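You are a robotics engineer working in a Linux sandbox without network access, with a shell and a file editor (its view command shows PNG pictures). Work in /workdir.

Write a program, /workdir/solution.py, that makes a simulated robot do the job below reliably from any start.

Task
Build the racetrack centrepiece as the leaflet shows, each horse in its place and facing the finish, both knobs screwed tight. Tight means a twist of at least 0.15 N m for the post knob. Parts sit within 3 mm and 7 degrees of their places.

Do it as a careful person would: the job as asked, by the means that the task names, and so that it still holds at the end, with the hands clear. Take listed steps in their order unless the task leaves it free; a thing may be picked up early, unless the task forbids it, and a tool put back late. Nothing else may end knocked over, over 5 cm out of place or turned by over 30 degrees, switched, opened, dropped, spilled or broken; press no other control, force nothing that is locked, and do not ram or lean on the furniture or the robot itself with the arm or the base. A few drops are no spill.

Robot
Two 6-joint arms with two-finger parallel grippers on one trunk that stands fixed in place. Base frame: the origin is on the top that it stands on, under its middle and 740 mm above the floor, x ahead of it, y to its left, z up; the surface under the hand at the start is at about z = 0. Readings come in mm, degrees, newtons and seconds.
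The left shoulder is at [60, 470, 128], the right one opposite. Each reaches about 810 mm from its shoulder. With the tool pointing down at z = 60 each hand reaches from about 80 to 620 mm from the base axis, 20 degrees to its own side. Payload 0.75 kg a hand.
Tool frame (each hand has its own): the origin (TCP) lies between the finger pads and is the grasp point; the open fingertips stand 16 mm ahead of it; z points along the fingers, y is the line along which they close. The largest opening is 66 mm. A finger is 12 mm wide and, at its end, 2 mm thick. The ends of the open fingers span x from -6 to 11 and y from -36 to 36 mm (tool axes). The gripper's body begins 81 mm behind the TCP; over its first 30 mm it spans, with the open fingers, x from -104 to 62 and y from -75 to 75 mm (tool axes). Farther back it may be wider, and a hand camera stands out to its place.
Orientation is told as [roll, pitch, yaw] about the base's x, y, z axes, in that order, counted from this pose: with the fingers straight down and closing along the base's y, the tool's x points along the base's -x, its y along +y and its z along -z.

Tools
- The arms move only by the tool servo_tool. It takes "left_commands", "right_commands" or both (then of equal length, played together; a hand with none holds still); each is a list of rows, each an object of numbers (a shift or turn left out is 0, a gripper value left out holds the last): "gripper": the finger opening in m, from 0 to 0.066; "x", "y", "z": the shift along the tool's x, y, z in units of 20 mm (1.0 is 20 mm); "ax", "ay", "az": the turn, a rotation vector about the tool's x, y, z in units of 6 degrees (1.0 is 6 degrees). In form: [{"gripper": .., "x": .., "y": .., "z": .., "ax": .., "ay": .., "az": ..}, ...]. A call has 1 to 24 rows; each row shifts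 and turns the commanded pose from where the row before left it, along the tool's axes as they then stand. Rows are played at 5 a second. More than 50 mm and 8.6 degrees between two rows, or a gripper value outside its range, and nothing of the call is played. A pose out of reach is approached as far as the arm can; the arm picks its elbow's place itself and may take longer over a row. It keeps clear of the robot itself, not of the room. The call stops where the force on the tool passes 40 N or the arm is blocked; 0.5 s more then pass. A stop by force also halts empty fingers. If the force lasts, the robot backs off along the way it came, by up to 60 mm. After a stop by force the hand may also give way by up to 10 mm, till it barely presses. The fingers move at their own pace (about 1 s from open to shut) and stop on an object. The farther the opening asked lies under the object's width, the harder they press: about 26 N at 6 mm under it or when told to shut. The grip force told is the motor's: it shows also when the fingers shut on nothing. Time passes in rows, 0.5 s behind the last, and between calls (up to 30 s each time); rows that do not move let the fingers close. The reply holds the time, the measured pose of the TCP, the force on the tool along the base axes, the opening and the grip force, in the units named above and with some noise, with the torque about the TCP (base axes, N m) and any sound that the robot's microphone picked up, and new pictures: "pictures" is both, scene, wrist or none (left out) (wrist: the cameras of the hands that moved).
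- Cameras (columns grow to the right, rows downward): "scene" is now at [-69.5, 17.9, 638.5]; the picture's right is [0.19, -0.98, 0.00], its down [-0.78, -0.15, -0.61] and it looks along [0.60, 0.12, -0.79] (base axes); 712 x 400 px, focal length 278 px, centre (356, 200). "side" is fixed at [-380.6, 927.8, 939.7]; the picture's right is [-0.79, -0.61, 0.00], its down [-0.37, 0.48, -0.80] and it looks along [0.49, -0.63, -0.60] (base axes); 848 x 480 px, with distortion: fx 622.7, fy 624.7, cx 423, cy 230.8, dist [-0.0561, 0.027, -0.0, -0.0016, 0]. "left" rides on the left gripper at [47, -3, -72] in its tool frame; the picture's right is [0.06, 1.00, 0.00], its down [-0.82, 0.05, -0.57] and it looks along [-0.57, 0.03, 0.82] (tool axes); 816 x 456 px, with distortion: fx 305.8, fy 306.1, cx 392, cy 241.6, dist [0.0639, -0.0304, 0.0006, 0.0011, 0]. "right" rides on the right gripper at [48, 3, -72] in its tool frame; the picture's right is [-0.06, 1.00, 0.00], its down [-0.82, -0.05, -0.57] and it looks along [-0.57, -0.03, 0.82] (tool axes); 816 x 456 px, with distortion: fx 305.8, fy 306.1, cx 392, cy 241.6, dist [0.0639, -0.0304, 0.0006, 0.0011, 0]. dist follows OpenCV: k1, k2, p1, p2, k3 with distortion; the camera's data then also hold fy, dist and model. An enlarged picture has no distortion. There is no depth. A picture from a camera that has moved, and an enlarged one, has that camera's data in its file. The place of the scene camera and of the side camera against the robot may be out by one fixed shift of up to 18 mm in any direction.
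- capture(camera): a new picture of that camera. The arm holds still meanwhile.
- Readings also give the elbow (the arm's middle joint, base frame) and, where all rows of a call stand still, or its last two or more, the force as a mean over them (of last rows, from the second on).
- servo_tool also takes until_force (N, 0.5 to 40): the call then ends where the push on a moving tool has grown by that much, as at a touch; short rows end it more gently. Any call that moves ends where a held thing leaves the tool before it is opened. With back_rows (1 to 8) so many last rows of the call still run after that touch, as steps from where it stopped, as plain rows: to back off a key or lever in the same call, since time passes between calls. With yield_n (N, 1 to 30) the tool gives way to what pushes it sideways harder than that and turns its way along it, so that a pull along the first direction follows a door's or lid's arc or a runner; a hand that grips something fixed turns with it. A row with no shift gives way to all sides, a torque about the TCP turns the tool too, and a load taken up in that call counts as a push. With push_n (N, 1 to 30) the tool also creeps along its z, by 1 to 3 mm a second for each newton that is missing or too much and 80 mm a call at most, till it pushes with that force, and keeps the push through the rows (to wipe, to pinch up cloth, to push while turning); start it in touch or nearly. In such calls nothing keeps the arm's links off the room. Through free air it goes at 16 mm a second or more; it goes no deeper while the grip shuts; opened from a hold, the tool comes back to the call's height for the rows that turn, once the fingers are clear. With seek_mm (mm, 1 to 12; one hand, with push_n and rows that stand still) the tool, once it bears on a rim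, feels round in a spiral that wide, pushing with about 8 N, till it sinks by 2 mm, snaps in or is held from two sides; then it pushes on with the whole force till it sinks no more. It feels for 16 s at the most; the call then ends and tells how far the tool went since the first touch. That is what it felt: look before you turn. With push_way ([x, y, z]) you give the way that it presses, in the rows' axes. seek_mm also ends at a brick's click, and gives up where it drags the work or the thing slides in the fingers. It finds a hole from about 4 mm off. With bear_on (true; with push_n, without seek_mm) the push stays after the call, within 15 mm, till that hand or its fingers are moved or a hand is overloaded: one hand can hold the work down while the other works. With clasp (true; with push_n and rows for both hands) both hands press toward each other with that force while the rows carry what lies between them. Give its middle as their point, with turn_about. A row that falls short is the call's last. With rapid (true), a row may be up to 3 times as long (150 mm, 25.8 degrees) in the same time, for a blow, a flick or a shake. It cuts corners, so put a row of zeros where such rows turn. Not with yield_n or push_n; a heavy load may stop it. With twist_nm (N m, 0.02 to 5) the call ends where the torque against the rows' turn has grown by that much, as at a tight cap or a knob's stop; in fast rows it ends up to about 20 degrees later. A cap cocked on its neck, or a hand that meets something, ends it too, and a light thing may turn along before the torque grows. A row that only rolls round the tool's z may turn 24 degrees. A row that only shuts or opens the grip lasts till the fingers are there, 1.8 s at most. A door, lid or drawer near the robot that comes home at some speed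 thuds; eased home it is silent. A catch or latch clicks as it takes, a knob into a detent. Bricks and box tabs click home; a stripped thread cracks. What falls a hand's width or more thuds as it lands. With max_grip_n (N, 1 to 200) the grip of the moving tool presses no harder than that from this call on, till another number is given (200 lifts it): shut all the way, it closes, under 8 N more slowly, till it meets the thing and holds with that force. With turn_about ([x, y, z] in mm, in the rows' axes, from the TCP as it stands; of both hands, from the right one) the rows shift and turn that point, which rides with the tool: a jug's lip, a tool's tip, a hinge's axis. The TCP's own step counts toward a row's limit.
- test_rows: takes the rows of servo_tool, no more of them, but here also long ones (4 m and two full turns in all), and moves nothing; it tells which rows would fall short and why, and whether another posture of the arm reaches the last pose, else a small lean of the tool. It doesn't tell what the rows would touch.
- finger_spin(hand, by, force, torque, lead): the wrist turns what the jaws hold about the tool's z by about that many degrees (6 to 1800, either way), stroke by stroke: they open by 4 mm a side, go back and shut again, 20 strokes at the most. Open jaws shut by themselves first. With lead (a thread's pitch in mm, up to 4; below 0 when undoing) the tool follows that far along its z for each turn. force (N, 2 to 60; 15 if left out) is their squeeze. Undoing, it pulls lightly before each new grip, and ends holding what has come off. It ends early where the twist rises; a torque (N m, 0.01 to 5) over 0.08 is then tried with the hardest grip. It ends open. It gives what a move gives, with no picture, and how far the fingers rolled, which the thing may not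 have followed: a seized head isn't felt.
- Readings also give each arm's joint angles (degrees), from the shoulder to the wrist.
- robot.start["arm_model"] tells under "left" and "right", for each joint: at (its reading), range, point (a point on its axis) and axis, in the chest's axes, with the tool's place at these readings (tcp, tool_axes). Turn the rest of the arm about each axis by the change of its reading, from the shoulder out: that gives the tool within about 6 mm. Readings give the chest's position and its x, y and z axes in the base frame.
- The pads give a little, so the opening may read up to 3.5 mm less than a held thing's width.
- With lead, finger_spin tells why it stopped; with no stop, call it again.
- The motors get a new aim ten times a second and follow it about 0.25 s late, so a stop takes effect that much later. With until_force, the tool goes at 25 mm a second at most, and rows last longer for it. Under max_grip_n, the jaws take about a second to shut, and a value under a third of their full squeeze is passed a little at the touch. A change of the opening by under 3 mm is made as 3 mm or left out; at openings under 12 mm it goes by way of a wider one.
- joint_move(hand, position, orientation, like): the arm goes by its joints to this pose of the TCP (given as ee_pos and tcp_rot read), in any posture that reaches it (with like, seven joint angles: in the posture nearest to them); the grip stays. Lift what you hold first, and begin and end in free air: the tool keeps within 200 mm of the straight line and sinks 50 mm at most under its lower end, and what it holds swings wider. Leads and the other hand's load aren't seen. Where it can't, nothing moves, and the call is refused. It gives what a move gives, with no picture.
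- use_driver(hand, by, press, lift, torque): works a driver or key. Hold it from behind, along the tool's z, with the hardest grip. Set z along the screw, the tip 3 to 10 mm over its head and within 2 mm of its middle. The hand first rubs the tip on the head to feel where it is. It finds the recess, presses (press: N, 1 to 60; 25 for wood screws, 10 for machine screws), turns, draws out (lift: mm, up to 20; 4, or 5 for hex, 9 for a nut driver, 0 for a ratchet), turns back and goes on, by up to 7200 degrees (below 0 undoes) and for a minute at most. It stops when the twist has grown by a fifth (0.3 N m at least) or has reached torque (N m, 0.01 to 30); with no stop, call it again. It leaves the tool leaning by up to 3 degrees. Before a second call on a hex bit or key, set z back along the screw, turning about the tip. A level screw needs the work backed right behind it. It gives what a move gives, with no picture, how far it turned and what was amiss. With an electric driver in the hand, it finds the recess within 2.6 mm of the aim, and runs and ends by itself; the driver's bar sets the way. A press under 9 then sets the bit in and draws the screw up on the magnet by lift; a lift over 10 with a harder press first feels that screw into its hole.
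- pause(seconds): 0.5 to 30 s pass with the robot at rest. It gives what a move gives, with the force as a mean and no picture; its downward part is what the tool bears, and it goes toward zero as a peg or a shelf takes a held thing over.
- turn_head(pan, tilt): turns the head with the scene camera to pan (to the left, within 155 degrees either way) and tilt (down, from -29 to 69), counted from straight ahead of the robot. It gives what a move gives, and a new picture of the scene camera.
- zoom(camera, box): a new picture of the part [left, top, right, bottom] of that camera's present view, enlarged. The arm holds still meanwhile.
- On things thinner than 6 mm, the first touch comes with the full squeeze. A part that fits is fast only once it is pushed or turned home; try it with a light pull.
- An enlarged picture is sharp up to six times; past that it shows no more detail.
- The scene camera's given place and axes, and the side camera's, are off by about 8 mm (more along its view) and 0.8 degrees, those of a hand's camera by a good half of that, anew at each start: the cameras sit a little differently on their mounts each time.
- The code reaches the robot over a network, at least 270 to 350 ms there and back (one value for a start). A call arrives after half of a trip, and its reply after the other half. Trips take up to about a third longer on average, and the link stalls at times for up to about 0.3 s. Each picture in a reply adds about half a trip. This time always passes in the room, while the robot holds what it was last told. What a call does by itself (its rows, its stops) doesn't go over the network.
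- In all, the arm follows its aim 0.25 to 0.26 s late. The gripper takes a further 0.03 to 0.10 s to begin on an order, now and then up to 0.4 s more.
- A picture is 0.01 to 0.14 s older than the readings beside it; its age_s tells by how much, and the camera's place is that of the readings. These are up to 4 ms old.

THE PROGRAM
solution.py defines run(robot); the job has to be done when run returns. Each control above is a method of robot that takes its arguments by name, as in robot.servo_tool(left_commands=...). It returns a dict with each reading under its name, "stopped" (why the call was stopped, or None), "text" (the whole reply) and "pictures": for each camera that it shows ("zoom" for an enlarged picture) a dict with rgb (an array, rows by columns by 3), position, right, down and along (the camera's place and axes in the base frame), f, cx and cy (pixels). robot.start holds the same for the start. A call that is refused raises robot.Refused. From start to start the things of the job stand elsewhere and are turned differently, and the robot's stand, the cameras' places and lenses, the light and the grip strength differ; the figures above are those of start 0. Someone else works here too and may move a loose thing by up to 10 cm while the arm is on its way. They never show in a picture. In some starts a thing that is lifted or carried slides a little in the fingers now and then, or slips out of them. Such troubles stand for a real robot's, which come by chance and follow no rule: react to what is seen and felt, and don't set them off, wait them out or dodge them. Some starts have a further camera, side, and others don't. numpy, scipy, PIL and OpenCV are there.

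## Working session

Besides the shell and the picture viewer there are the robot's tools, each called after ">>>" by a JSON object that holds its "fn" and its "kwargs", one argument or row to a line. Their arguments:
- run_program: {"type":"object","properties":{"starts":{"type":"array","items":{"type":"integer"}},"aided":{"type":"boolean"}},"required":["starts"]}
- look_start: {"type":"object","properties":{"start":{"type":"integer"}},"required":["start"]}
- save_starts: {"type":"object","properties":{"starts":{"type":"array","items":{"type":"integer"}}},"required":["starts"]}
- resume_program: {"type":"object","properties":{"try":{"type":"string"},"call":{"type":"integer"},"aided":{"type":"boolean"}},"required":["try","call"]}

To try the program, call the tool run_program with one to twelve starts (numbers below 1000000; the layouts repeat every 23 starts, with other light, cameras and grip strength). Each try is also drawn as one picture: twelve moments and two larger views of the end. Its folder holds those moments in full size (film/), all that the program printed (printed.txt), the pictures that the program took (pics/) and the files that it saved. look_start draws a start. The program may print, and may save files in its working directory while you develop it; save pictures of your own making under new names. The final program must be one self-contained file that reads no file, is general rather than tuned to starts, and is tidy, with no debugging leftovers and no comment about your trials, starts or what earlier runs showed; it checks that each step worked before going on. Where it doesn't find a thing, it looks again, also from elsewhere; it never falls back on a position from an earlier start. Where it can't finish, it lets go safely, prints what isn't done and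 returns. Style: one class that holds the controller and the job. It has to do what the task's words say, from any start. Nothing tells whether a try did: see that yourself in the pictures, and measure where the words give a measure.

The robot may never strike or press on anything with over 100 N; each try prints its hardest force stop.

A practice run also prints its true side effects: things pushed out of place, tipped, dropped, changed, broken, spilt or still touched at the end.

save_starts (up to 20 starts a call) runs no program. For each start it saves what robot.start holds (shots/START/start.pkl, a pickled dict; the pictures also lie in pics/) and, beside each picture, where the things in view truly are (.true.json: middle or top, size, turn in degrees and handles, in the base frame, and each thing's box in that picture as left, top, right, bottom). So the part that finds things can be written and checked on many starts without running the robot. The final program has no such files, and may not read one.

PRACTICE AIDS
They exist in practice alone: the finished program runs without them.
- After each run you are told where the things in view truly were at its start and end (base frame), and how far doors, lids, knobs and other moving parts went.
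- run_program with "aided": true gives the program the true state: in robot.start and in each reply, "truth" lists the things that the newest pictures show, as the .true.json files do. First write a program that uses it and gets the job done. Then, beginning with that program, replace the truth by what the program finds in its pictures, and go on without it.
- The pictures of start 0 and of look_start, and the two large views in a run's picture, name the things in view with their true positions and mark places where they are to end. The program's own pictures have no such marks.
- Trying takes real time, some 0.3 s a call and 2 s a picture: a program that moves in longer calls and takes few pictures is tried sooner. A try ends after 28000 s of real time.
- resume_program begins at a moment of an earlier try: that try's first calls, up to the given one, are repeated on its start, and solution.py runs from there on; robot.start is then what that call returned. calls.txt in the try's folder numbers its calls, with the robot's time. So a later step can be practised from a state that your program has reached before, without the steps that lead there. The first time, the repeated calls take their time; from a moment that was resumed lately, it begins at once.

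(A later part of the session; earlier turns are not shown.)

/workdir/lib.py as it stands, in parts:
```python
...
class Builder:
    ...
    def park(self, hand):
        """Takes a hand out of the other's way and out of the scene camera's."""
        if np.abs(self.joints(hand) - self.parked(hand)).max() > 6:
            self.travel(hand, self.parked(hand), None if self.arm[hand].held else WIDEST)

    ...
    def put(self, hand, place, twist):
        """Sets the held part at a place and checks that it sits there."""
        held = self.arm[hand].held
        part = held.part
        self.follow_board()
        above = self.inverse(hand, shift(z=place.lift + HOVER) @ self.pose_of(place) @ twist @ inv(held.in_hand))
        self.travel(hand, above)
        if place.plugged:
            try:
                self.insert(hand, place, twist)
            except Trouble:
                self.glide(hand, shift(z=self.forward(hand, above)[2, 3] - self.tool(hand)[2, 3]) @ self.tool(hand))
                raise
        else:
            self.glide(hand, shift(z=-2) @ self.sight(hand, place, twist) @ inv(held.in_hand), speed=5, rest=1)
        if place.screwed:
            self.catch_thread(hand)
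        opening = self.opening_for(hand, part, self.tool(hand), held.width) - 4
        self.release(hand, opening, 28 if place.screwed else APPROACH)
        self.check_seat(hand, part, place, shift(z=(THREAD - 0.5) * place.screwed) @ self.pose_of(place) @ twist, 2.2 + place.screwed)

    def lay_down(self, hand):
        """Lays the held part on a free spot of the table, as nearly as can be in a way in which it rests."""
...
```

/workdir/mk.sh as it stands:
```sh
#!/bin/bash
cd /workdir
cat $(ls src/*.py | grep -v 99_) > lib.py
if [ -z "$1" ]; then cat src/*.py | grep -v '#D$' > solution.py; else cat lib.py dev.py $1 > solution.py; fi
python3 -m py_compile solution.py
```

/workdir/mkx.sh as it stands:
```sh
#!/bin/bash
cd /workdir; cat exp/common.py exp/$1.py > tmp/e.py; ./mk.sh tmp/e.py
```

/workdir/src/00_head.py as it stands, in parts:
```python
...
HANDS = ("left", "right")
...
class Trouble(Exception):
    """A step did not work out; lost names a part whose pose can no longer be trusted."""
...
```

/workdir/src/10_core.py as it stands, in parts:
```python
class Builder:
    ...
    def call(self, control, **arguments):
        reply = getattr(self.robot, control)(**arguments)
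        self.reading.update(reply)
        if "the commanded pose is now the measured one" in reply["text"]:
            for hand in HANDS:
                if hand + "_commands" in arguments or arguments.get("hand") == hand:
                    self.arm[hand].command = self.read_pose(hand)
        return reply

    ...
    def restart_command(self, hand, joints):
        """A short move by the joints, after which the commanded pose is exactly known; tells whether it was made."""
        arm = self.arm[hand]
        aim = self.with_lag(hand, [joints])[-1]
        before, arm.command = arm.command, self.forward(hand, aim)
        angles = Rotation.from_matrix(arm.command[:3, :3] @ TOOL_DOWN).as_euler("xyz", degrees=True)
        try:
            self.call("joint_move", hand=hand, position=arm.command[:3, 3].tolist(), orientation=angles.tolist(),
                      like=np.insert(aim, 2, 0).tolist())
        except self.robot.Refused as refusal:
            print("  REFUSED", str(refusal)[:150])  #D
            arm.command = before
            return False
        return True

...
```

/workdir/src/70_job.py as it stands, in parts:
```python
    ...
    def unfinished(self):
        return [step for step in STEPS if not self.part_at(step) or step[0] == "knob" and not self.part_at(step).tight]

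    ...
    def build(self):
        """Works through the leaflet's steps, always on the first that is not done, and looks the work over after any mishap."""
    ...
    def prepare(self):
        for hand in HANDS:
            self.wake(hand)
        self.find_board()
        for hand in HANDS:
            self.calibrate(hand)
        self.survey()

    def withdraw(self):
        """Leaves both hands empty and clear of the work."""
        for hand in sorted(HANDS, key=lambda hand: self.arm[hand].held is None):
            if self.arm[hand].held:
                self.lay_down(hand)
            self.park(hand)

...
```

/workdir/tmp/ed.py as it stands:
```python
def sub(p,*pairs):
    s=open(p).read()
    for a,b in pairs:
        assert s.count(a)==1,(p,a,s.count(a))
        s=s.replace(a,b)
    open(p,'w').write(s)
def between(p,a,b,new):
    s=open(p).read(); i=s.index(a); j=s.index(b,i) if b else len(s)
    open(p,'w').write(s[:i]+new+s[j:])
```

```bash
cd /workdir && cat src/50_hold.py src/65_screw.py src/70_job.py src/99_run.py
```

```text
    # ------------------------------------------------------------ choosing grasps and stations

    def hold_costs(self, hand, world, tools, widths, lift, leeway=0.0):
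        """How awkward it is to come to each of these tool frames, to stand there and to rise from it."""
        slant = angle_between(tools[:, :3, 2], (0, 0, -1))
        stages = [self.inverse(hand, poses) for poses in (tools, tools @ shift(z=-APPROACH), shift(z=lift + HOVER) @ tools)]
        cost = np.max([self.strain(hand, joints) for joints in stages], 0) + (slant / 40) ** 2
        cost += np.degrees(np.arcsin(np.abs(tools[:, 2, 1]).clip(0, 1))) / 20
        with np.errstate(invalid="ignore"):
            cost[(slant > 65) | (np.ptp(stages, axis=0).max(1) > 60)] = np.inf
        for width in np.unique(widths):
            rooms = []
            for joints in stages:
                live = np.flatnonzero(np.isfinite(cost) & (widths == width))
                if len(live):
                    room = np.full((len(cost), 5), np.inf)
                    room[live] = self.clearances(hand, world, joints[live], width + 12)
                    cost[np.any(room < LEAST_ROOM * (1 - leeway) - leeway, 1)] = np.inf
                    rooms.append(room)
            if rooms:
                lack = np.maximum(GOOD_ROOM - np.min(rooms, 0), 0) / (GOOD_ROOM - LEAST_ROOM)
                cost += 2 * np.sum(lack ** 2, 1)
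        refused = [tool for who, tool in self.refused if who == hand]
        for tool in refused:
            near = (norm(tools[:, :3, 3] - tool[:3, 3], axis=1) < 20) & (np.einsum("nij,ij->n", tools[:, :3, :3], tool[:3, :3]) > 2.8)
            cost[near] += 6
        return cost

    def grasp_costs(self, hand, part, place, grasps, widths, leeway=0.0):
        """For each twist of a part at a place and each of these grasps: how awkward it is for a hand."""
        tools = (self.pose_of(place) @ part.kind.symmetry)[:, None] @ grasps
        slant = angle_between(grasps[:, :3, 2], (0, 0, -1))
        cost = np.tile(np.where(slant < 16 + 5 * leeway, slant / 2, np.inf) if place.screwed else 0 * slant, (len(tools), 1))
        cost += norm(carry(grasps, [(0, 0, 11)])[:, 0, ::2] - part.kind.holds[0][:2], axis=1) / 50
        live = np.isfinite(cost)
        cost[live] += self.hold_costs(hand, self.world(hand, [part], other_parked=True), tools[live],
                                      np.broadcast_to(widths, cost.shape)[live], place.lift, leeway)
        if place.screwed:
            blocked = np.maximum.accumulate([np.roll(np.isinf(cost), ahead, 0) for ahead in range(1, 15)])
            cost += 2 * blocked.mean(0)
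        return cost

    def grasp_table(self, part, place, skew=np.eye(4), leeway=0.0):
        """The costs of all of a part's grasps at a place, by hand, twist and grasp."""
        return np.array([self.grasp_costs(hand, part, place, part.kind.grasps @ skew, part.kind.widths, leeway) for hand in HANDS])

    def room_for(self, part, poses, floors=()):
        """How far a part in each of these poses would be from everything else."""
        shapes = self.lying_about([part]) + self.fixtures() + [(SURROUNDINGS, self.bench), *floors]
        solids = np.concatenate([shape.bulk @ inv(pose) for shape, pose in shapes])
        return gaps(solids, poses, [skin(block(*zip(part.kind.shape.corners.min(0), part.kind.shape.corners.max(0))))])

    def table_spots(self, part, rest, yaws):
        """Free places on the table that are handy for both arms, or for one."""
        spots = np.stack(np.meshgrid(np.arange(90, 560, 30), np.arange(-450, 451, 30), 0), -1).reshape(-1, 3)
        spots = spots[carry(inv(self.bench), spots)[:, 1] > WORK_Y[0] + 90]
        spans = np.array([norm(spots[:, :2] - self.arm[hand].shoulder[:2], axis=1) for hand in HANDS])
        places = []
        for yaw in yaws:
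            poses = frame(turn(2, yaw), spots) @ resting(part.kind, rest, (0, 0), 0)
            room = self.room_for(part, poses, self.floors()[1:])
            for awkward in (spans.max(0), *np.abs(spans - 420)):
                places.append(poses[np.argmin(awkward + 6 * (60 - room) + 1000 * (room < 22))])
        return [Record(pose=pose, lift=0.0, plugged=False, screwed=False) for pose in places]

    def stations(self, part):
        """Where a part can be stood up to be taken again."""
        kind = part.kind
        if kind.foot == 0:
            return self.table_spots(part, np.eye(3), [0] if kind.round else range(0, 180, 30))
        fitting = [self.place_of(step) for step in STEPS if KINDS[step[0]].foot == PEG and (
            KINDS[step[0]].shape.radius == kind.shape.radius or kind.round and len(KINDS[step[0]].symmetry) > 2)]
        return [place for place in fitting if self.room_for(part, self.pose_of(place)[None])[0] > 4]

    def place_of(self, step):
        name, point, yaw = step
        return Record(pose=frame(turn(2, yaw), point), lift=KINDS[name].sink, plugged=True, screwed=name == "knob")

    def pose_of(self, place):
        """A place in the base frame; those on the board go with it."""
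        return self.board @ place.pose if place.plugged else place.pose

    def prospects(self, part, goal, thorough):
        """What it costs to get a part to its goal: from each place on the way, and from each hand and grasp.

        A knob should be taken to its stud from where it stood upright, as only then is its axis well known."""
        places = [goal] + (self.stations(part) if thorough else [])
        tables = np.array([self.grasp_table(part, place).min(1) for place in places])
        onward = np.full(len(places), ASKEW_COST * goal.screwed)
        held = tables[0] + onward[0]
        for _ in range(4 * thorough):
            onward[1:] = (tables[1:] + np.minimum(held, tables[0])).min((1, 2)) + STATION_COST
            held = np.minimum((tables + onward[:, None, None]).min(0),
                              (swap_table(part.name) + held[::-1, None]).min(2) + HANDOVER_COST)
        return Record(places=places, onward=onward, held=held, upright=np.minimum(held, tables[0]))

    def plan_pick(self, part, goal):
        """The hand and its tool frame on a part that begin the handiest way to a goal, or None.

        A loose part that the fingers cannot meet squarely is taken askew, and rolls into line as they shut."""
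        upright = part.pose[2, 2] > 0.99
        sunk = self.floor_at(part.pose[:3, 3]) - carry(part.pose, part.kind.shape.corners)[:, 2].min()
        seated = part.plugged or any(self.sits(part, step, 12) for step in STEPS)
        lift = part.kind.sink if seated else max(float(sunk), 0) * upright
        place = Record(pose=part.pose, lift=lift, plugged=False, screwed=False)
        for leeway, angles in ((0, [0]), (0.7, [0] if lift > 4 else [0, 12, -12, 24, -24])):
            skews = shift(z=12) @ frame(turn(0, angles)) @ shift(z=-12)
            here = np.array([self.grasp_table(part, place, skew, leeway) + abs(angle) / 6 for skew, angle in zip(skews, angles)])
            for thorough in (False, True):
                prospects = self.prospects(part, goal, thorough)
                totals = here + (prospects.upright if upright else prospects.held)[:, None]
                if totals.min() < 1.5 * STATION_COST:
                    break
            for best in np.argsort(totals, None)[:min(np.isfinite(totals).sum(), 60)]:
                skew, side, twist, grasp = np.unravel_index(best, totals.shape)
                hand, tool = HANDS[side], part.pose @ part.kind.symmetry[twist] @ part.kind.grasps[grasp] @ skews[skew]
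                nearer = shift(*(4 - 4 * leeway) * unit((self.arm[hand].shoulder - tool[:3, 3])[:2])) @ tool
                if self.permitted(hand, np.array([nearer @ shift(z=-APPROACH), nearer])):
                    return Record(part=part, hand=hand, tool=tool, width=part.kind.widths[grasp], lift=lift,
                                  cost=totals.flat[best], skew=skews[skew])
        return None

    def plan_carry(self, hand, goal):
        """What a hand had best do with what it holds: set it at a place, or meet the other hand; None if neither."""
        held = self.arm[hand].held
        part, grasp = held.part, inv(held.in_hand)
        options = []
        for thorough in (False, True):
            prospects = self.prospects(part, goal, thorough)
            prospects.onward[0] *= not held.stood
            for place, onward in zip(prospects.places, prospects.onward):
                costs = self.grasp_costs(hand, part, place, grasp[None], held.width, 0.7)[:, 0]
                options.append(Record(cost=costs.min() + onward, place=place, twist=part.kind.symmetry[costs.argmin()]))
            if options[0].cost < 1.5 * STATION_COST:
                return options[0]
        costs = swap_costs(part.kind, grasp, held.width) + prospects.held[HANDS.index(OTHER[hand])] + HANDOVER_COST
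        for twist, choice in zip(*np.unravel_index(np.argsort(costs, None)[:12], costs.shape)):
            taker = part.kind.symmetry[twist] @ part.kind.grasps[choice]
            if costs[twist, choice] < min(option.cost for option in options):
                cost, posture = self.meeting(hand, held.in_hand @ taker)
                options.append(Record(cost=costs[twist, choice] + cost / 3, place=None, posture=posture, taker=taker,
                                      width=part.kind.widths[choice]))
        best = min(options, key=lambda option: option.cost)
        return best if np.isfinite(best.cost) else None

    def meeting(self, hand, taker):
        """The cost and the giving arm's posture for a handover in which the other tool stands at this frame of its own."""
        held, other = self.arm[hand].held, OTHER[hand]
        across, up = unit((0, 0, 1) - taker[:3, 2]) * np.sign(self.arm[other].shoulder[1]), -unit((0, 0, 1) + taker[:3, 2])
        pitch, roll, yaw, *point = np.random.default_rng(0).uniform((-45, -35, -55, 170, -180, 110), (45, 35, 55, 430, 180, 340), (5000, 6)).T
        givers = frame(turn(2, yaw) @ turn(0, roll) @ turn(1, pitch) @ np.array([np.cross(across, up), across, up]), np.transpose(point))
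        stages = [(who, self.inverse(who, tools @ shift(z=-back)))
                  for who, tools in ((hand, givers), (other, givers @ taker)) for back in (0, APPROACH)]
        cost = sum(self.strain(who, joints) for who, joints in stages) / 2 + point[2] / 150
        order = np.argsort(cost)[:min(np.isfinite(cost).sum(), 150)]
        for who, joints in stages:
            if len(order):
                load = carry(held.in_hand, held.part.kind.shape.corners) if who == hand else None
                room = self.clearances(who, self.world(who, other_parked=True), joints[order], 50, load)
                order = order[np.all(room > (35, 25, 30, 25, 10), 1)]
        return (cost[order[0]], stages[0][1][order[0]]) if len(order) else (np.inf, None)

    # ------------------------------------------------------------ screwing a knob down

    def free_angles(self, hand, part, axis, grasp, angles, opening=KNOB_OPENING):
        """At which angles, counted clockwise round a part's axis, a hand can stand in a grasp."""
        joints = self.inverse(hand, axis @ frame(turn(2, -angles)) @ grasp)
        free = np.isfinite(self.strain(hand, joints))
        if free.any():
            world = self.world(hand, [part], other_parked=True)
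            free[free] = np.all(self.clearances(hand, world, joints[free], opening) > LEAST_ROOM, 1)
        return free

    def plan_stroke(self, part, knob):
        """The hand, grasp and angles that give a knob a long turn with little lean, or None."""
        angles, strokes = np.arange(0, 720, 6.0), []
        for hand, lean in product(HANDS, (0, 5, -5, 10, -10, 16, -16, 23, -23)):
            grasp = frame(turn(1, lean) @ TOOL_DOWN, (0, 0, 16)) @ shift(z=4 - FINGERTIPS)
            free = np.all([self.free_angles(hand, part, shift(z=rise) @ knob, grasp @ shift(z=-back), angles)
                           for rise, back in ((-THREAD, 0), (2, 0), (0, 28))], 0)
            for first, after in np.flatnonzero(np.diff(np.r_[False, free, False])).reshape(-1, 2):
                start, end = angles[first], angles[after - 1]
                strokes.append(Record(hand=hand, grasp=grasp, start=start, end=end, worth=end - start - 4 * abs(lean)))
        return max((stroke for stroke in strokes if stroke.end > stroke.start + 20), key=lambda s: s.worth, default=None)

    def orbit(self, hand, knob, grasp, start, end):
        """Carries the tool round a knob's axis from one angle to another."""
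        if not grasp[:2, 2:].any():
            return self.roll(hand, end - start)
        angles = np.linspace(start, end, int(abs(end - start) / 8) + 2)[1:]
        return self.follow(hand, self.inverse(hand, knob @ frame(turn(2, -angles)) @ grasp), rest=1)

    def catch_thread(self, hand):
        """Gives a knob that has been set on its stud a first turn under a light push."""
        held = self.arm[hand].held
        knob = shift(*(self.tool(hand) @ held.in_hand)[:3, 3])
        grasp, angles = inv(knob) @ self.tool(hand), np.arange(6, 250, 6.0)
        free = np.minimum.accumulate(self.free_angles(hand, held.part, knob, grasp @ shift(z=-28), angles))
        if free.any():
            self.orbit(hand, shift(z=-1.2) @ knob, grasp, 0, angles[free][-1])
        print("  catch", 6 * free.sum(), (inv(knob) @ self.tool(hand) @ held.in_hand)[:3, 3], self.reading[hand + "_force"])  #D

    def wind(self, stroke, knob, twists):
        """Turns a gripped knob until it is tight or the stroke ends, and notes the twists felt; gives the last angle."""
        hand, angle = stroke.hand, stroke.start
        while angle < stroke.end and not self.is_tight(twists):
            step = min(20 if twists[-1] < SEATING else 3, stroke.end - angle)
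            self.orbit(hand, knob, stroke.grasp, angle, angle + step)
            twists.append(-self.tool(hand)[:3, 2] @ self.reading[hand + "_torque"])
            angle += step
        print("  wind %.0f" % (angle - stroke.start), np.array(twists[-8:]), (inv(knob) @ self.tool(hand))[:3, 3], self.opening(hand))  #D
        return angle

    @staticmethod
    def is_tight(twists):
        return min(twists[-2:]) > WELL_TIGHT or min(twists[-5:]) > TIGHT

    def tighten(self, part, place):
        """Screws a knob down its stud, stroke by stroke, until the wrist feels it tight."""
        seat = self.pose_of(place)[2, 3]
        stroke = self.plan_stroke(part, shift(*part.pose[:3, 3]))
        if stroke is None:
            raise Trouble("no hand can turn the knob")
        hand, grasp = stroke.hand, frame(turn(2, -stroke.start)) @ stroke.grasp
        print(f"[{self.ncall}] TIGHTEN", hand, angle_between(grasp[:3, 2], (0, 0, -1)).round(), stroke.start, stroke.end, "t", self.reading["t"])  #D
        self.park(OTHER[hand])
        self.travel(hand, self.inverse(hand, shift(*part.pose[:3, 3]) @ grasp @ shift(z=-28)), KNOB_OPENING)
        twists, seen, turned = [0.0], [], 0
        while turned < 1.5 * 360 * THREAD / PITCH and not part.tight:
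            view = self.wrist_view(hand)
            fit = fit_shape(part.kind.shape, part.pose, [(view, self.screens(view, [part]))], (2.5, 2.5, 0.4, 0, 0, 0), passes=4)
            print("  knob %.2f" % fit.score, (fit.pose - part.pose)[:3, 3])  #D
            if fit.score < 0.4:
                self.back_off(hand, 28)
                raise Trouble("the knob is not on its stud", lost=part)
            seen.append(fit.pose[:2, 3])
            knob = shift(*(seen[0] + seen[-1]) / 2, part.pose[2, 3])
            if not turned:
                self.glide(hand, knob @ grasp, speed=8)
            self.nudge(hand, knob @ grasp)
            self.settle_on(hand, knob @ grasp, [(0, 0, 12)], 0.9, 2)
            self.grip(hand, 0)
            angle = self.wind(stroke, knob, twists)
            self.grip(hand, KNOB_OPENING)
            turned += angle - stroke.start
            part.pose[2, 3] = max(part.pose[2, 3] - (angle - stroke.start) / 360 * PITCH, seat)
            part.tight = self.is_tight(twists)
            if not part.tight:
                self.orbit(hand, knob, stroke.grasp, angle, stroke.start)
        print("  turned", turned, part.tight)  #D
        self.back_off(hand, 28, rest=1)
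        self.check_seat(hand, part, place, self.pose_of(place), 2.5)

    # ------------------------------------------------------------ the job

    def holder(self):
        return next((hand for hand in HANDS if self.arm[hand].held), None)

    def part_at(self, step):
        return next((part for part in self.parts if part.step == step), None)

    def unfinished(self):
        return [step for step in STEPS if not self.part_at(step) or step[0] == "knob" and not self.part_at(step).tight]

    @staticmethod
    def forget(part):
        vars(part).update(last=part.last if part.pose is None else part.pose, pose=None, plugged=False, step=None, tight=False)

    def sits(self, part, step, slack=2.0):
        """Whether a part's known pose is a step's place."""
        place = self.place_of(step)
        off = min(amount(inv(self.pose_of(place) @ part.kind.symmetry) @ part.pose), key=norm)
        return (part.name == step[0] and norm(off[:2]) < 2 + slack and -5 < off[2] < slack + THREAD * place.screwed
                and norm(off[3:5]) < 4 + slack and abs(off[5]) < 6 + slack)

    def fetch(self, step):
        """Takes up the handiest loose part for a step; one that was lost is looked for first."""
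        loose = [part for part in self.parts if part.name == step[0] and part.step is None]
        lost = [part for part in loose if part.pose is None]
        if len(lost) == len(loose) or any(part.last is not None for part in lost):
            part = max(lost, key=lambda part: part.last is not None)
            try:
                self.locate(part)
            finally:
                part.last = None
            return
        loose = [part for part in loose if part.pose is not None]
        for part in loose:
            if self.sits(part, step):
                print("  SITS already")  #D
                part.step, part.plugged = step, True
                return
        plans = [self.plan_pick(part, self.place_of(step)) for part in loose]
        if not any(plans):
            raise Trouble(f"no {step[0]} can be taken", lost=loose[0])
        plan = min(filter(None, plans), key=lambda plan: plan.cost - 100 * self.on_board(plan.part))
        print(f"[{self.ncall}] PICK {step[0]} {plan.hand} slant {angle_between(plan.tool[:3, 2], (0, 0, -1)):.0f} width {plan.width} skew {amount(plan.skew)[3]:.0f} cost {plan.cost:.1f} at", plan.part.pose[:3, 3], "t", self.reading["t"])  #D
        self.park(OTHER[plan.hand])
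        self.pick(plan)

    def on_board(self, part):
        return depth_in(BOARD, carry(inv(self.board) @ part.pose, part.kind.shape.corners)).min() < 10

    def advance(self, step):
        """Makes the next move towards a step."""
        goal, hand = self.place_of(step), self.holder()
        if hand is None:
            if self.part_at(step):
                self.tighten(self.part_at(step), goal)
                self.tamp(next(part for part in self.parts if part.name == "banner"))
            else:
                self.fetch(step)
            return
        part = self.arm[hand].held.part
        self.park(OTHER[hand])
        move = self.plan_carry(hand, goal) if part.name == step[0] and not self.part_at(step) else None
        if move is None:
            self.lay_down(hand)
            return
        print(f"[{self.ncall}] MOVE {hand} cost {move.cost:.1f}", "handover" if move.place is None else "goal" if move.place is goal else move.place.pose[:3, 3], "t", self.reading["t"])  #D
        if move.place is None:
            self.hand_over(hand, move)
        else:
            self.put(hand, move.place, move.twist)
            part.step = step if move.place is goal else None

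    def inspect(self):
        """Looks from three sides whether all that was built still stands; what does not is forgotten."""
        for hand in HANDS:
            self.park(hand)
        self.follow_board()
        built = [part for part in self.parts if part.step]
        if built:
            corners = np.concatenate([carry(part.pose, part.kind.shape.corners) for part in built])
            views = [self.zoom(camera, corners) for camera in ("scene", *HANDS)]
            for part in built:
                fits = [fit_shape(part.kind.shape, part.pose, [(view, self.screens(view, [part]))], (2, 2, 2, 0, 0, 0))
                        for view in views]
                print("  stands", part.name, *["%.2f/%.2f" % (fit.score, fit.share) for fit in fits])  #D
                if sum(fit.score * fit.share for fit in fits) <= 0.45 * sum(fit.share for fit in fits):
                    self.forget(part)

    def build(self):
        """Works through the leaflet's steps, always on the first that is not done, and looks the work over after any mishap."""
        doubtful, mishaps = False, 0
        for _ in range(MOST_MOVES):
            try:
                if doubtful or not self.unfinished():
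                    doubtful = False
                    self.inspect()
                if not self.unfinished() or mishaps > MOST_MISHAPS:
                    return
                self.advance(self.unfinished()[0])
                self.progress()  #D
            except Trouble as trouble:
                print(f"[{self.ncall}] TROUBLE", trouble)  #D
                doubtful, mishaps = True, mishaps + 1
                if trouble.lost:
                    self.forget(trouble.lost)

    def prepare(self):
        for hand in HANDS:
            self.wake(hand)
        self.find_board()
        for hand in HANDS:
            self.calibrate(hand)
        self.survey()

    def withdraw(self):
        """Leaves both hands empty and clear of the work."""
        for hand in sorted(HANDS, key=lambda hand: self.arm[hand].held is None):
            if self.arm[hand].held:
                self.lay_down(hand)
            self.park(hand)

    def work(self):
        try:
            self.prepare()
            self.build()
            self.withdraw()
        except Trouble as trouble:
            print("Stopped:", trouble)
        for name, place, _ in self.unfinished():
            print(f"Not done: the {name} at {place[:2]} on the board")


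def run(robot):
    Builder(robot).work()
```

```bash
cd /workdir && cat src/03_vision.py dev.py exp/common.py
```

```text
# ---------------------------------------------------------------- laying shapes over pictures

# Hue (middle, spread), saturation (least, most) and value (least, most).
PAINTS = {
    "red": ((0, 18), (0.35, 2), (0.08, 2)), "blue": ((222, 24), (0.3, 2), (0.1, 2)),
    "purple": ((285, 36), (0.24, 2), (0.08, 2)), "yellow": ((46, 11), (0.62, 2), (0.25, 2)),
    "leaves": ((105, 50), (0.25, 2), (0.06, 0.62)), "black": ((0, 200), (-1, 0.5), (-1, 0.36)),
    "white": ((0, 200), (-1, 0.36), (0.3, 2)), "gold": ((40, 14), (0.45, 2), (0.08, 2)),
    "grass": ((110, 35), (0.3, 2), (0.15, 2)), "wood": ((30, 14), (0.32, 0.75), (0.2, 2)),
    "tray": ((0, 200), (0.29, 2), (0.1, 2)), "dark": ((0, 200), (-1, 2), (-1, 0.3)), "steel": ((0, 200), (-1, 2), (-1, 2)),
    "roses": ((65, 85), (0.25, 2), (0.06, 0.7)), "stone": ((0, 200), (-1, 0.48), (0.12, 0.8)),
    "lacquer": ((0, 200), (-1, 0.75), (-1, 0.6)), "bore": ((0, 200), (-1, 2), (-1, 0.5))}
SCATTER = np.r_[np.zeros((1, 6)), np.random.default_rng(0).normal(size=(239, 6))]


def enters(shape, pose, origin, targets, margin=0.0):
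    """Where each ray from the origin first meets a shape, as a share of the way to its target; inf for a miss."""
    planes = shape.planes @ inv(pose)
    height = planes[:, :3] @ origin + planes[:, 3] - margin
    slope = (targets - origin) @ planes[:, :3].T
    with np.errstate(divide="ignore", invalid="ignore"):
        share = -height / slope
    first = np.maximum.reduceat(np.where(slope < 0, share, 0), shape.starts, 1)
    last = np.minimum.reduceat(np.where(slope >= 0, share, np.inf), shape.starts, 1)
    return np.where((first > 0) & (first < last), first, np.inf).min(1)


def in_sight(origin, points, screens):
    """Which points none of the (shape, pose, margin) screens hides."""
    free = np.ones(len(points), bool)
    if len(points):
        rays = unit(points - origin)
        for shape, pose, margin in screens:
            centre = carry(pose, shape.middle) - origin
            near = free & (norm(centre - rays * np.maximum(rays @ centre, 0)[:, None], axis=1) < shape.radius + margin)
            if near.any():
                free[near] = enters(shape, pose, origin, points[near], margin) > 1
    return free


def outline(shape, pose, view, screens=(), count=320):
    """Points on what the view shows of a shape's outline, with their outward directions."""
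    camera = view.pose[:3, 3]
    facing = shape.sides @ np.r_[carry(inv(pose), camera), 1] > 0
    sharp = shape.sharp & (norm(pose[:3, 3] - camera) < 120)
    rim = np.flatnonzero(facing.any(1) & (sharp | ~facing.all(1)))
    ends = carry(pose, shape.edges[rim])
    along = ends[:, 1] - ends[:, 0]
    reach = np.cumsum(norm(np.cross(along, unit(ends[:, 0] - camera)), axis=1))
    spacing = max(reach[-1] / count, 0.8)
    marks = np.arange(spacing / 2, reach[-1], spacing)
    edge = np.searchsorted(reach, marks)
    points = ends[edge, 1] - along[edge] * ((reach[edge] - marks) / np.diff(reach, prepend=0)[edge])[:, None]
    outward = unit(np.cross(along[edge], points - camera))
    outward *= np.sign(np.sum(outward * (shape.sides[rim[edge], :, :3].sum(1) @ pose[:3, :3].T), 1))[:, None]
    keep = enters(shape, pose, camera, points + 0.4 * outward) >= np.where(
        sharp[rim[edge]], 1 - 1.2 / norm(points - camera, axis=1), np.inf)
    whole = max(keep.sum(), 1)
    keep &= in_picture(view, project(view, points), 4) & (unit(points - camera) @ view.pose[:3, 2] > 0.55)
    keep[keep] = in_sight(camera, points[keep], screens)
    return Record(points=points[keep], outward=outward[keep], along=unit(along[edge][keep]),
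                  paints=shape.paints[rim[edge]][keep], share=keep.sum() / whole, spacing=spacing)


def paint_match(rgb, paint):
    """From 0 to 1, how well colours agree with a paint."""
    hue, saturation, value = np.moveaxis(cv2.cvtColor(rgb.astype(np.float32) / 255, cv2.COLOR_RGB2HSV), -1, 0)
    (middle, spread), *ranges = PAINTS[paint]
    match = np.clip((spread - np.abs((hue - middle + 180) % 360 - 180)) / 8 + 0.5, 0, 1)
    for level, (low, high) in zip((saturation, value), ranges):
        match *= np.clip(np.minimum(level - low, high - level) / 0.1 + 0.5, 0, 1)
    return match


def edge_lines(view, shape, pose, screens, reach, count, grain):
    """Looks across a shape's outline in a view; gives the edges met, in mm outwards, and how much each counts."""
    rim = outline(shape, pose, view, screens, count)
    if len(rim.points) < 6:
        return None
    pixels = project(view, rim.points)
    along = unit(project(view, rim.points + 0.1 * rim.along) - pixels)
    across = along[:, ::-1] * (1, -1)
    scale = np.sum((project(view, rim.points + 0.1 * rim.outward) - pixels) * across, 1) / 0.1
    across, scale = across * np.sign(scale)[:, None], np.maximum(np.abs(scale), 0.05)
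    half = int(min(reach * np.median(scale), 45)) + 6
    steps = np.arange(-half, half + 1.0)
    spots = pixels[:, None] + steps[:, None] * across[:, None]
    colours = sum(sample(view.rgb, spots + side * along[:, None]).astype(np.float32) for side in (-1.2, 0, 1.2)) / 3
    colours = (colours[:, :-2] + 2 * colours[:, 1:-1] + colours[:, 2:]) / 4
    jump = norm(colours[:, 2:] - colours[:, :-2], axis=2)
    before, here, after = jump[:, 1:-3], jump[:, 2:-2], jump[:, 3:-1]
    inner, outer = colours[:, :-6], colours[:, 6:]
    contrast = here / ((inner + outer).mean(2) / 2 + 30)
    weight = ((here > before) & (here >= after)) * contrast ** 2 / (contrast ** 2 + 0.07 ** 2)
    weight *= in_picture(view, spots[:, 4:-4], 2)
    for paint in set(rim.paints):
        weight[rim.paints == paint] *= 0.45 + 0.55 * paint_match(inner[rim.paints == paint], paint)
    place = (steps[4:-4] + 0.5 * (before - after) / np.minimum(before - 2 * here + after, -1e-6)) / scale[:, None]
    best = np.argsort(-weight, 1)[:, :6]
    rim.place, rim.weight = np.take_along_axis(place, best, 1), np.take_along_axis(weight, best, 1)
    rim.grain = np.maximum(grain, 0.8 / scale)
    return rim


def settle(slopes, place, weight, grain, prior, reach):
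    """The step, in units of its doubt, that brings the outline onto the most edges.

    Points that alone tell about some way to move, such as the ends of a bar, get a louder voice."""
    count, size = slopes.shape
    firmness, ways = np.linalg.eigh(slopes.T @ slopes + np.eye(size))
    voice = np.sum((slopes @ ways) ** 2 / firmness, 1)
    voice = 0.5 / count + 0.5 * voice / voice.sum()

    def support(steps, blur):
        gap = place - (steps @ slopes.T)[..., None]
        return weight * np.exp(-0.5 * gap ** 2 / (grain[:, None] ** 2 + blur ** 2))

    def worth(steps, blur):
        return support(steps, blur).max(-1) @ voice - 0.008 * np.sum((steps + prior) ** 2, -1)

    def descend(steps, blurs):
        for blur in blurs:
            shares = support(steps, blur)
            shares /= shares.sum(-1, keepdims=True) + 0.15
            trust = 0.15 / (grain ** 2 + blur ** 2)
            stiffness = np.einsum("kn,ni,nj->kij", shares.sum(-1) * trust, slopes, slopes) + np.eye(size)
            pull = ((shares * place).sum(-1) * trust) @ slopes - prior
            steps = np.linalg.solve(stiffness, pull[..., None])[..., 0]
        best = worth(steps, 0).argmax()
        return steps[best], inv(stiffness[best])

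    trials = SCATTER[:int(np.clip(reach * 30, 8, len(SCATTER))), :size]
    trials = trials * min(1, reach / 2.5 / np.sqrt(np.mean(np.sum(slopes ** 2, 1))))
    step, spread = descend(trials[np.argsort(-worth(trials, reach / 7))[:4]], np.geomspace(reach / 5, 0.1, 7))
    if reach > 3:
        scans = step + ways.T[:, None] * np.linspace(-3, 3, 25)[:, None]
        peaks = scans[np.arange(size), worth(scans, reach / 20).argmax(1)]
        step, spread = descend(np.r_[[step], peaks], (0.7, 0.4, 0.2, 0.1))
    return step, support(step, 0.3).max(-1), voice, spread


def fit_together(members, looks, doubt, pivot, passes=3, count=260, least_grain=0.4):
    """The motion that brings (shape, pose) members onto their outlines in (view, screens) looks.

    doubt holds six spreads, in mm and degrees, along and about the axes of the pivot frame."""
    doubt = np.asarray(doubt, float)
    free = doubt > 0
    radius = max(shape.radius for shape, _ in members)
    reach = 2.5 * np.hypot(doubt[:3].max(), np.radians(doubt[3:].max()) * radius * 0.8)
    total, found = np.zeros(6), Record(move=np.eye(4), score=0.0, share=0.0, spread=doubt, scores=[])
    for _ in range(passes):
        rims = [edge_lines(view, shape, found.move @ pose, [screen for screen in screens if screen[1] is not pose],
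                           reach, count, least_grain) for view, screens in looks for shape, pose in members]
        seen = [rim for rim in rims if rim is not None]
        if not seen:
            return Record(move=np.eye(4), score=0.0, share=0.0, spread=doubt, scores=[])
        points, outward, place, weight, grain = (np.concatenate([getattr(rim, name) for rim in seen])
                                                 for name in ("points", "outward", "place", "weight", "grain"))
        points, outward = carry(inv(pivot), points) - total[:3], outward @ pivot[:3, :3]
        slopes = (np.c_[outward, np.radians(np.cross(points, outward))] * doubt)[:, free]
        step, support, voice, spread = settle(slopes, place, weight, grain, total[free] / doubt[free], reach)
        total[free] += step * doubt[free]
        found.move, found.score = pivot @ motion(total) @ inv(pivot), support @ voice
        found.share, found.spread = max(rim.share for rim in seen), np.zeros(6)
        found.spread[free] = np.sqrt(np.diag(spread)) * doubt[free]
        found.scores = [(len(part), round(float(part.mean()), 2)) for part in np.split(support, np.cumsum([len(rim.points) for rim in seen])[:-1])]
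        reach = max(reach / 2.5, 1.5)
    return found


def fit_shape(shape, pose, looks, doubt, pivot=None, **options):
    pivot = shift(*carry(pose, shape.middle)) if pivot is None else pivot
    found = fit_together([(shape, pose)], looks, doubt, pivot, **options)
    found.pose = found.move @ pose
    return found


def stamp(image, view, corners, value):
    """Paints a convex solid's place in a view."""
    if carry(inv(view.pose), corners)[:, 2].min() > 5:
        cv2.fillConvexPoly(image, cv2.convexHull(project(view, corners).clip(-9999, 9999).astype(np.int32)), value)


def paint_map(view, paint, known, grounds=None):
    """Where a view shows a paint outside the known (shape, pose) pairs and, given grounds, unlike what lies round it."""
    rgb = cv2.GaussianBlur(view.rgb, (0, 0), 0.8)
    found = paint_match(rgb, paint)
    if grounds is not None:
        shrink = min(view.pose[2, 3] / view.focal[0] / 5, 1)
        ground = cv2.medianBlur(cv2.resize(rgb, None, fx=shrink, fy=shrink, interpolation=cv2.INTER_AREA), 21)
        ground = cv2.resize(ground, rgb.shape[1::-1]).astype(np.float32)
        labels = np.zeros(rgb.shape[:2], np.uint8)
        for label, corners in enumerate(grounds, 1):
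            stamp(labels, view, corners, label)
        for label in np.unique(labels[labels > 0]):
            ground[labels == label] = np.median(rgb[labels == label], 0)
        unlike = norm(rgb - ground, axis=2) / (ground.mean(2) + 30)
        found *= np.clip(unlike / np.where(labels > 0, 0.3, 0.12) - 0.7, 0, 1)
    for shape, pose in known:
        for solid in shape.solids:
            stamp(found, view, carry(pose, solid), 0)
    return found


def right_way_up(pose, looks):
    """The banner's pose, turned over if its lettering reads upside down in the (view, screens) looks."""
    x = np.arange(-46, 46.1, 0.5)
    letters = np.stack(np.broadcast_arrays(x, -9, np.arange(7, 20, 2)[:, None]), -1)
    vote = 0.0
    for (view, screens), face in product(looks, pose @ KINDS["banner"].symmetry):
        points = carry(face, letters)
        seen = in_picture(view, project(view, points[3])) & in_sight(view.pose[:3, 3], points[3], screens)
        if unit(face[:3, 3] - view.pose[:3, 3]) @ face[:3, 1] > 0.2 and seen.mean() > 0.5:
            ink = sample(view.rgb, project(view, points))[:, seen, 1].mean(0)
            for way in (1, -1):
                strokes = np.abs(x[seen, None] - way * STEMS - np.arange(-3, 3.1, 0.5)[:, None, None]).min(2) < 1.9
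                vote += way * np.corrcoef(ink, strokes)[0, 1:].max()
    return pose @ frame(turn(0, 180), (0, 0, 26)) if vote < -0.15 else pose


def resting(kind, rest, place, floor):
    """The pose of a part that is turned by rest and lies on a floor with its middle over a place."""
    height = floor - (kind.shape.corners @ rest.T)[:, 2].min()
    return frame(rest, np.r_[np.asarray(place)[:2] - (rest @ kind.shape.middle)[:2], height])


def placings(kind, view, found, seed, floor):
    """Poses near a point in which a part would cover the most of a paint map, each with a handicap for rare rests."""
    span = max(kind.shape.radius / 3, 6)
    shifts = np.stack(np.meshgrid(*[np.linspace(-span, span, min(int(span / 2.5), 8) * 2 + 1)] * 2, 0), -1).reshape(-1, 3)
    trials = []
    for order, rest in enumerate(kind.rests):
        plugged = floor > 0 and rest[2, 2] > 0.99
        pose = resting(kind, rest, (0, 0), floor - kind.foot * plugged)
        centre = carry(pose, kind.centre)
        place = onto_level(view, project(view, seed), centre[2])[0] * (1, 1, 0)
        sweep = 360 / len(kind.symmetry) if abs(rest[2, 2]) > 0.99 else 360
        poses = frame(turn(2, np.arange(0, sweep, min(400 / kind.shape.radius, 24))), place) @ shift(*-centre[:2]) @ pose
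        cover = sample(found, project(view, carry(poses, kind.core)[:, None] + shifts[:, None])).mean(2)
        cover -= 0.001 * norm(shifts, axis=1)
        for k in np.argsort(-cover.max(1))[:15 if kind.round else 4]:
            trials.append((cover[k].max(), shift(*shifts[cover[k].argmax()]) @ poses[k], 0.1 * (order > 0)))
    most = max(trial[0] for trial in trials)
    return [trial[1:] for trial in trials if trial[0] > max(0.3, 0.75 * most)]


def tumblings(kind, maps, point, count=600):
    """Poses of any attitude near a point in which a part covers the most of several (view, paint map) pairs."""
    chance = np.random.default_rng(0)

    def cover(poses):
        return sum(sample(found, project(view, carry(poses, kind.core[:60] - kind.centre))).mean(1) for view, found in maps)

    poses = frame(Rotation.random(count, 0).as_matrix(), chance.normal(point, 8, (count, 3)))
    covers = cover(poses)
    for size in np.geomspace(10, 1, 50):
        trials = poses @ motion(chance.normal(0, np.repeat([size, np.degrees(size / kind.shape.radius)], 3), (count, 6)))
        gains = cover(trials) - covers
        poses[gains > 0], covers = trials[gains > 0], covers + np.maximum(gains, 0)
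    return poses[np.argsort(-covers)[:80]] @ shift(*-kind.centre)


import pickle, time, os, sys, traceback
np.set_printoptions(precision=2, suppress=True, linewidth=200)
class Dev(Builder):
    def __init__(self, robot):
        self.log = []; self.t0 = time.time(); self.ncall = 0
        super().__init__(robot)
    def call(self, control, **kw):
        t = time.time()
        self.ncall += 1
        r = super().call(control, **kw)
        d = {k: v for k, v in r.items() if k != 'pictures'}
        d['pictures'] = {k: {a: b for a, b in v.items() if a != 'rgb'} for k, v in r.get('pictures', {}).items()}
        d['real'] = time.time() - t
        self.log.append((control, kw, d))
        for l in r['text'].split('\n'):
            if 'out of reach' in l or 'leant' in l or 'sound' in l.lower(): print('NOTE', self.ncall, l[:200])
        if r.get('stopped'): print('STOP', self.ncall, control, r['stopped'])
        return r
    def wrist_view(self, hand, reply=None):
        v = super().wrist_view(hand, reply); self.keep(hand, v); return v
    def zoom(self, cam, *a, **k):
        v = super().zoom(cam, *a, **k); self.keep('z' + cam, v); return v
    def keep(self, name, v):
        if self.bench is None: return
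        os.makedirs('v', exist_ok=True)
        st = {k: x for k, x in self.state().items() if k not in ('overview', 'sightings')}
        st['reading'] = {k: x for k, x in self.reading.items() if k != 'pictures'}
        st['parts'] = [Record(**{**vars(p), 'kind': None}) for p in self.parts]
        st['arm'] = {h: Record(**{**vars(a), 'picture': None, 'held': a.held and Record(**{**vars(a.held), 'part': [p is a.held.part for p in self.parts].index(True)})}) for h, a in self.arm.items()}
        pickle.dump((Record(**{**vars(v), 'rgb': cv2.imencode('.jpg', v.rgb[:, :, ::-1], [1, 97])[1]}), st), open(f'v/{self.ncall:04d}_{name}.pkl', 'wb'))
    def put(self, hand, place, twist):
        part = self.arm[hand].held.part
        try: return super().put(hand, place, twist)
        finally:
            T = [t for t in self.reading.get('truth') or [] if kname(t) == part.name]
            if T:
                t = min(T, key=lambda t: norm(np.array(t['centre']) - self.pose_of(place)[:3, 3]))
                print('  truth', t['centre'], t['yaw'], t['tilt'], 'want', carry(self.pose_of(place), part.kind.shape.middle).round(1))
    def panorama(self):
        v = super().panorama(); self.keep('pano', v); return v
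    def progress(self):
        n = len(STEPS) - len(self.unfinished())
        if n > getattr(self, 'done', 0) and not self.holder(): self.done = n; self.checkpoint(f's{n}')
    def state(self):
        return {k: v for k, v in self.__dict__.items() if k not in ('robot', 'log', 'reading', 't0')}
    def checkpoint(self, name):
        pickle.dump({**self.state(), 'reading': {k: x for k, x in self.reading.items() if k != 'pictures'}}, open(f'state_{name}.pkl', 'wb')); print('CHECKPOINT', name, 'call', self.ncall, 't', self.reading['t'])
    def restore(self, path):
        self.__dict__.update(pickle.load(open(path, 'rb')))
        for p in self.parts: p.kind = KINDS[p.name]
    def save(self):
        pickle.dump(self.log, open('log.pkl', 'wb')); print('real %.0f' % (time.time() - self.t0), 'cpu %.0f' % time.process_time())
def run(robot):
    global OUT
    OUT = sys.stdout; sys.stdout = open('log.txt', 'w', buffering=1)
    if 'RESUME' in globals():
        b = Dev.__new__(Dev); b.robot = robot; b.log = []; b.t0 = time.time(); b.restore(RESUME); b.reading.update(robot.start)
    else: b = Dev(robot)
    try: main(b)
    except Exception: traceback.print_exc(file=sys.stdout); print('CRASH', traceback.format_exc()[-300:], file=OUT)
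    b.save(); sys.stdout = OUT
NAMES={'track fence':'fence','finish post':'post','finish banner':'banner','rose bush':'bush','podium':'podium','gold trophy':'trophy','post knob':'knob'}
def kname(t): return NAMES.get(t['name'],t['name'].replace('race',''))
def tpose(t):
    k=KINDS[kname(t)]
    return frame(turn(2,t['yaw'])@turn(1,t['tilt']),t['centre'])@shift(*-k.shape.middle)
def setup(b):
    for h in HANDS: b.wake(h)
    b.find_board()
    for h in HANDS: b.calibrate(h)
    r=b.solve_calibration(); print(len(b.sightings), 'board',amount(b.board)); print(r.x[4:].reshape(2,-1)); print('rms',np.std(r.fun[len(r.x):]))
    b.bench=b.board.copy(); b.leaflet=b.board@shift(-160,175,-18)
    b.checkpoint('cal')
def dump(b,name,view,**kw):
    pickle.dump(dict(view=view,**kw),open(f'v_{name}.pkl','wb'))
def wzoom(b,h,v,pts):
    px=project(v,pts); size=np.array(v.rgb.shape[1::-1]); half=np.clip((np.ptp(px,axis=0)/size).max(),1/6,1)*size/2
    mid=np.clip((px.min(0)+px.max(0))/2,half,size-half)
    r=b.call('zoom',camera=h,box=[int(e) for e in np.r_[mid-half,mid+half]]); p=r['pictures']['zoom']
    return make_view(p,v.pose)
def truth(b,name,near=None):
    L=[t for t in b.reading['truth'] if name in t['name']]
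    return None if not L else L[0] if near is None else min(L,key=lambda t:norm(np.array(t['centre'][:2])-near[:2]))
def tstr(t): return None if t is None else (t['centre'],t['yaw'],t['tilt'])
```

```bash
cd /workdir && cat > tmp/e1.py <<'EOF'
from ed import *
sub('src/10_core.py',
('''        reply = getattr(self.robot, control)(**arguments)
        self.reading.update(reply)
''','''        try:
            reply = getattr(self.robot, control)(**arguments)
        except self.robot.Refused as refusal:
            print("  REFUSED", control, str(refusal)[:150])  #D
            raise Trouble(f"{control} was refused: {refusal}") from refusal
        self.reading.update(reply)
'''),
('''        except self.robot.Refused as refusal:
            print("  REFUSED", str(refusal)[:150])  #D
            arm.command = before
''','''        except Trouble:
            arm.command = before
'''))
between('src/70_job.py','    def withdraw(self):','        for name, place, _ in self.unfinished():','''    def withdraw(self):
        """Leaves both hands empty and clear of the work."""
        for hand in 2 * sorted(HANDS, key=lambda hand: self.arm[hand].held is None):
            try:
                if self.arm[hand].held:
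                    self.lay_down(hand)
                self.park(hand)
            except Trouble as trouble:
                print("While clearing the hands:", trouble)

    def work(self):
        try:
            self.prepare()
        except Trouble as trouble:
            print("Could not begin:", trouble)
        else:
            self.build()
            self.withdraw()
''')
EOF
cat tmp/ed.py; python3 tmp/e1.py; tail -30 src/70_job.py; cat tmp/r7.sh; time bash tmp/r7.sh 2>&1 | tail -40
```

```text
def sub(p,*pairs):
    s=open(p).read()
    for a,b in pairs:
        assert s.count(a)==1,(p,a,s.count(a))
        s=s.replace(a,b)
    open(p,'w').write(s)
def between(p,a,b,new):
    s=open(p).read(); i=s.index(a); j=s.index(b,i) if b else len(s)
    open(p,'w').write(s[:i]+new+s[j:])
                    self.forget(trouble.lost)

    def prepare(self):
        for hand in HANDS:
            self.wake(hand)
        self.find_board()
        for hand in HANDS:
            self.calibrate(hand)
        self.survey()

    def withdraw(self):
        """Leaves both hands empty and clear of the work."""
        for hand in 2 * sorted(HANDS, key=lambda hand: self.arm[hand].held is None):
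            try:
                if self.arm[hand].held:
                    self.lay_down(hand)
                self.park(hand)
            except Trouble as trouble:
                print("While clearing the hands:", trouble)

    def work(self):
        try:
            self.prepare()
        except Trouble as trouble:
            print("Could not begin:", trouble)
        else:
            self.build()
            self.withdraw()
        for name, place, _ in self.unfinished():
            print(f"Not done: the {name} at {place[:2]} on the board")
export OMP_NUM_THREADS=1 OPENBLAS_NUM_THREADS=1
(python3 tmp/t7.py 23 24 25 26 27 28 > tmp/o1.txt 2>&1 &  python3 tmp/t7.py 29 30 31 32 33 > tmp/o2.txt 2>&1; wait); cat tmp/o1.txt tmp/o2.txt | sed 's/:0\./:/g'
23 20s purp:76 yell:75 blue:81 red :80 fenc:72 fenc:70 fenc:69 fenc:69 bush:82 bush:74 podi:88 trop:83 post:81 post:80 bann:89 knob:79[147,150] knob:75 | false 0.56 fenc(-6,640) 0.47 fenc(-44,101) 0.45 fenc(555,-57)
24 19s purp:78 yell:74 blue:77 red :80 fenc:77 fenc:77 fenc:72 fenc:71 bush:72 bush:57[42,82] podi:90 trop:83 post:81 post:73 bann:84 knob:74[327,26] knob:49[6,21] | false 0.55 fenc(-29,330) 0.46 fenc(-20,636) 0.38 post(-9,602)
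25 20s purp:78 yell:73 blue:80 red :77 fenc:73 fenc:70 fenc:70[14,0] fenc:68 bush:79 bush:73 podi:93 trop:80[16,87] post:79 post:68 bann:93 knob:84 knob:66[381,27] | false 0.44 post(510,-122) 0.40 fenc(534,-79) 0.38 trop(449,318)
26 21s purp:81 yell:71 blue:80 red :81 fenc:74 fenc:73 fenc:73 fenc:68 bush:73 bush:72 podi:91 trop:83 post:79 post:74 bann:89 knob:89 knob:67[165,71] | false 0.63 fenc(613,-26) 0.50 fenc(-12,703) 0.46 fenc(573,228)
27 18s purp:84 yell:82 blue:82 red :88 fenc:70 fenc:69 fenc:68 fenc:66 bush:79 bush:75 podi:94 trop:87 post:82 post:75 bann:77 knob:87 knob:79[324,62] | false 0.53 fenc(-82,326) 0.50 fenc(474,-89) 0.45 red (474,-267)
28 20s purp:77 yell:76 blue:78 red :83 fenc:72 fenc:69 fenc:68 fenc:65 bush:78 bush:74 podi:NONE trop:79 post:75 post:63 bann:90 knob:83 knob:82[194,99] | false 0.49 fenc(-33,-328) 0.43 fenc(736,-206) 0.41 fenc(513,-56)
29 18s purp:79 yell:78 blue:81 red :84 fenc:96 fenc:76[14,0] fenc:69 fenc:63 bush:78 bush:76 podi:73[14,180] trop:80 post:81 post:75 bann:88 knob:80[76,160] knob:73 | false 0.44 post(154,291) 0.40 fenc(464,-133) 0.34 fenc(274,-244)
30 20s purp:77 yell:77 blue:78 red :82 fenc:67 fenc:67 fenc:65 fenc:64 bush:77 bush:67 podi:92 trop:55 post:76 post:76 bann:87 knob:78 knob:67[214,162] | false 0.45 fenc(665,-244) 0.43 fenc(474,-322) 0.39 podi(5,625)
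31 18s purp:88 yell:81 blue:85 red :87 fenc:74[14,0] fenc:72 fenc:68 fenc:68 bush:77 bush:76 podi:93 trop:83 post:84 post:83 bann:92 knob:74 knob:71[279,36] | false 0.54 podi(-103,645) 0.43 fenc(400,-39) 0.36 fenc(-168,562)
32 18s purp:83 yell:81 blue:80 red :84 fenc:70 fenc:67 fenc:65[9,0] fenc:60 bush:76 bush:75 podi:80 trop:84 post:74 post:74 bann:76 knob:84 knob:81[184,93] | false 0.50 fenc(-70,328) 0.42 red (480,-304) 0.39 fenc(290,-181)
33 18s purp:82 yell:85 blue:89 red :87 fenc:70 fenc:67 fenc:66[25,0] fenc:66 bush:75 bush:51[37,82] podi:96 trop:89 post:82 post:79 bann:89 knob:78 knob:76[420,7] | false 0.46 fenc(-68,-326) 0.42 fenc(725,-250) 0.41 fenc(512,-142)
real	2m0.240s
user	3m20.348s
sys	0m12.216s
```

```bash
cd /workdir && ./mkx.sh e9 && df -h . | tail -1 && du -sh runs
```

```text
/dev/vda        252G  7.9G   74G  10% /
5.9G	runs
```

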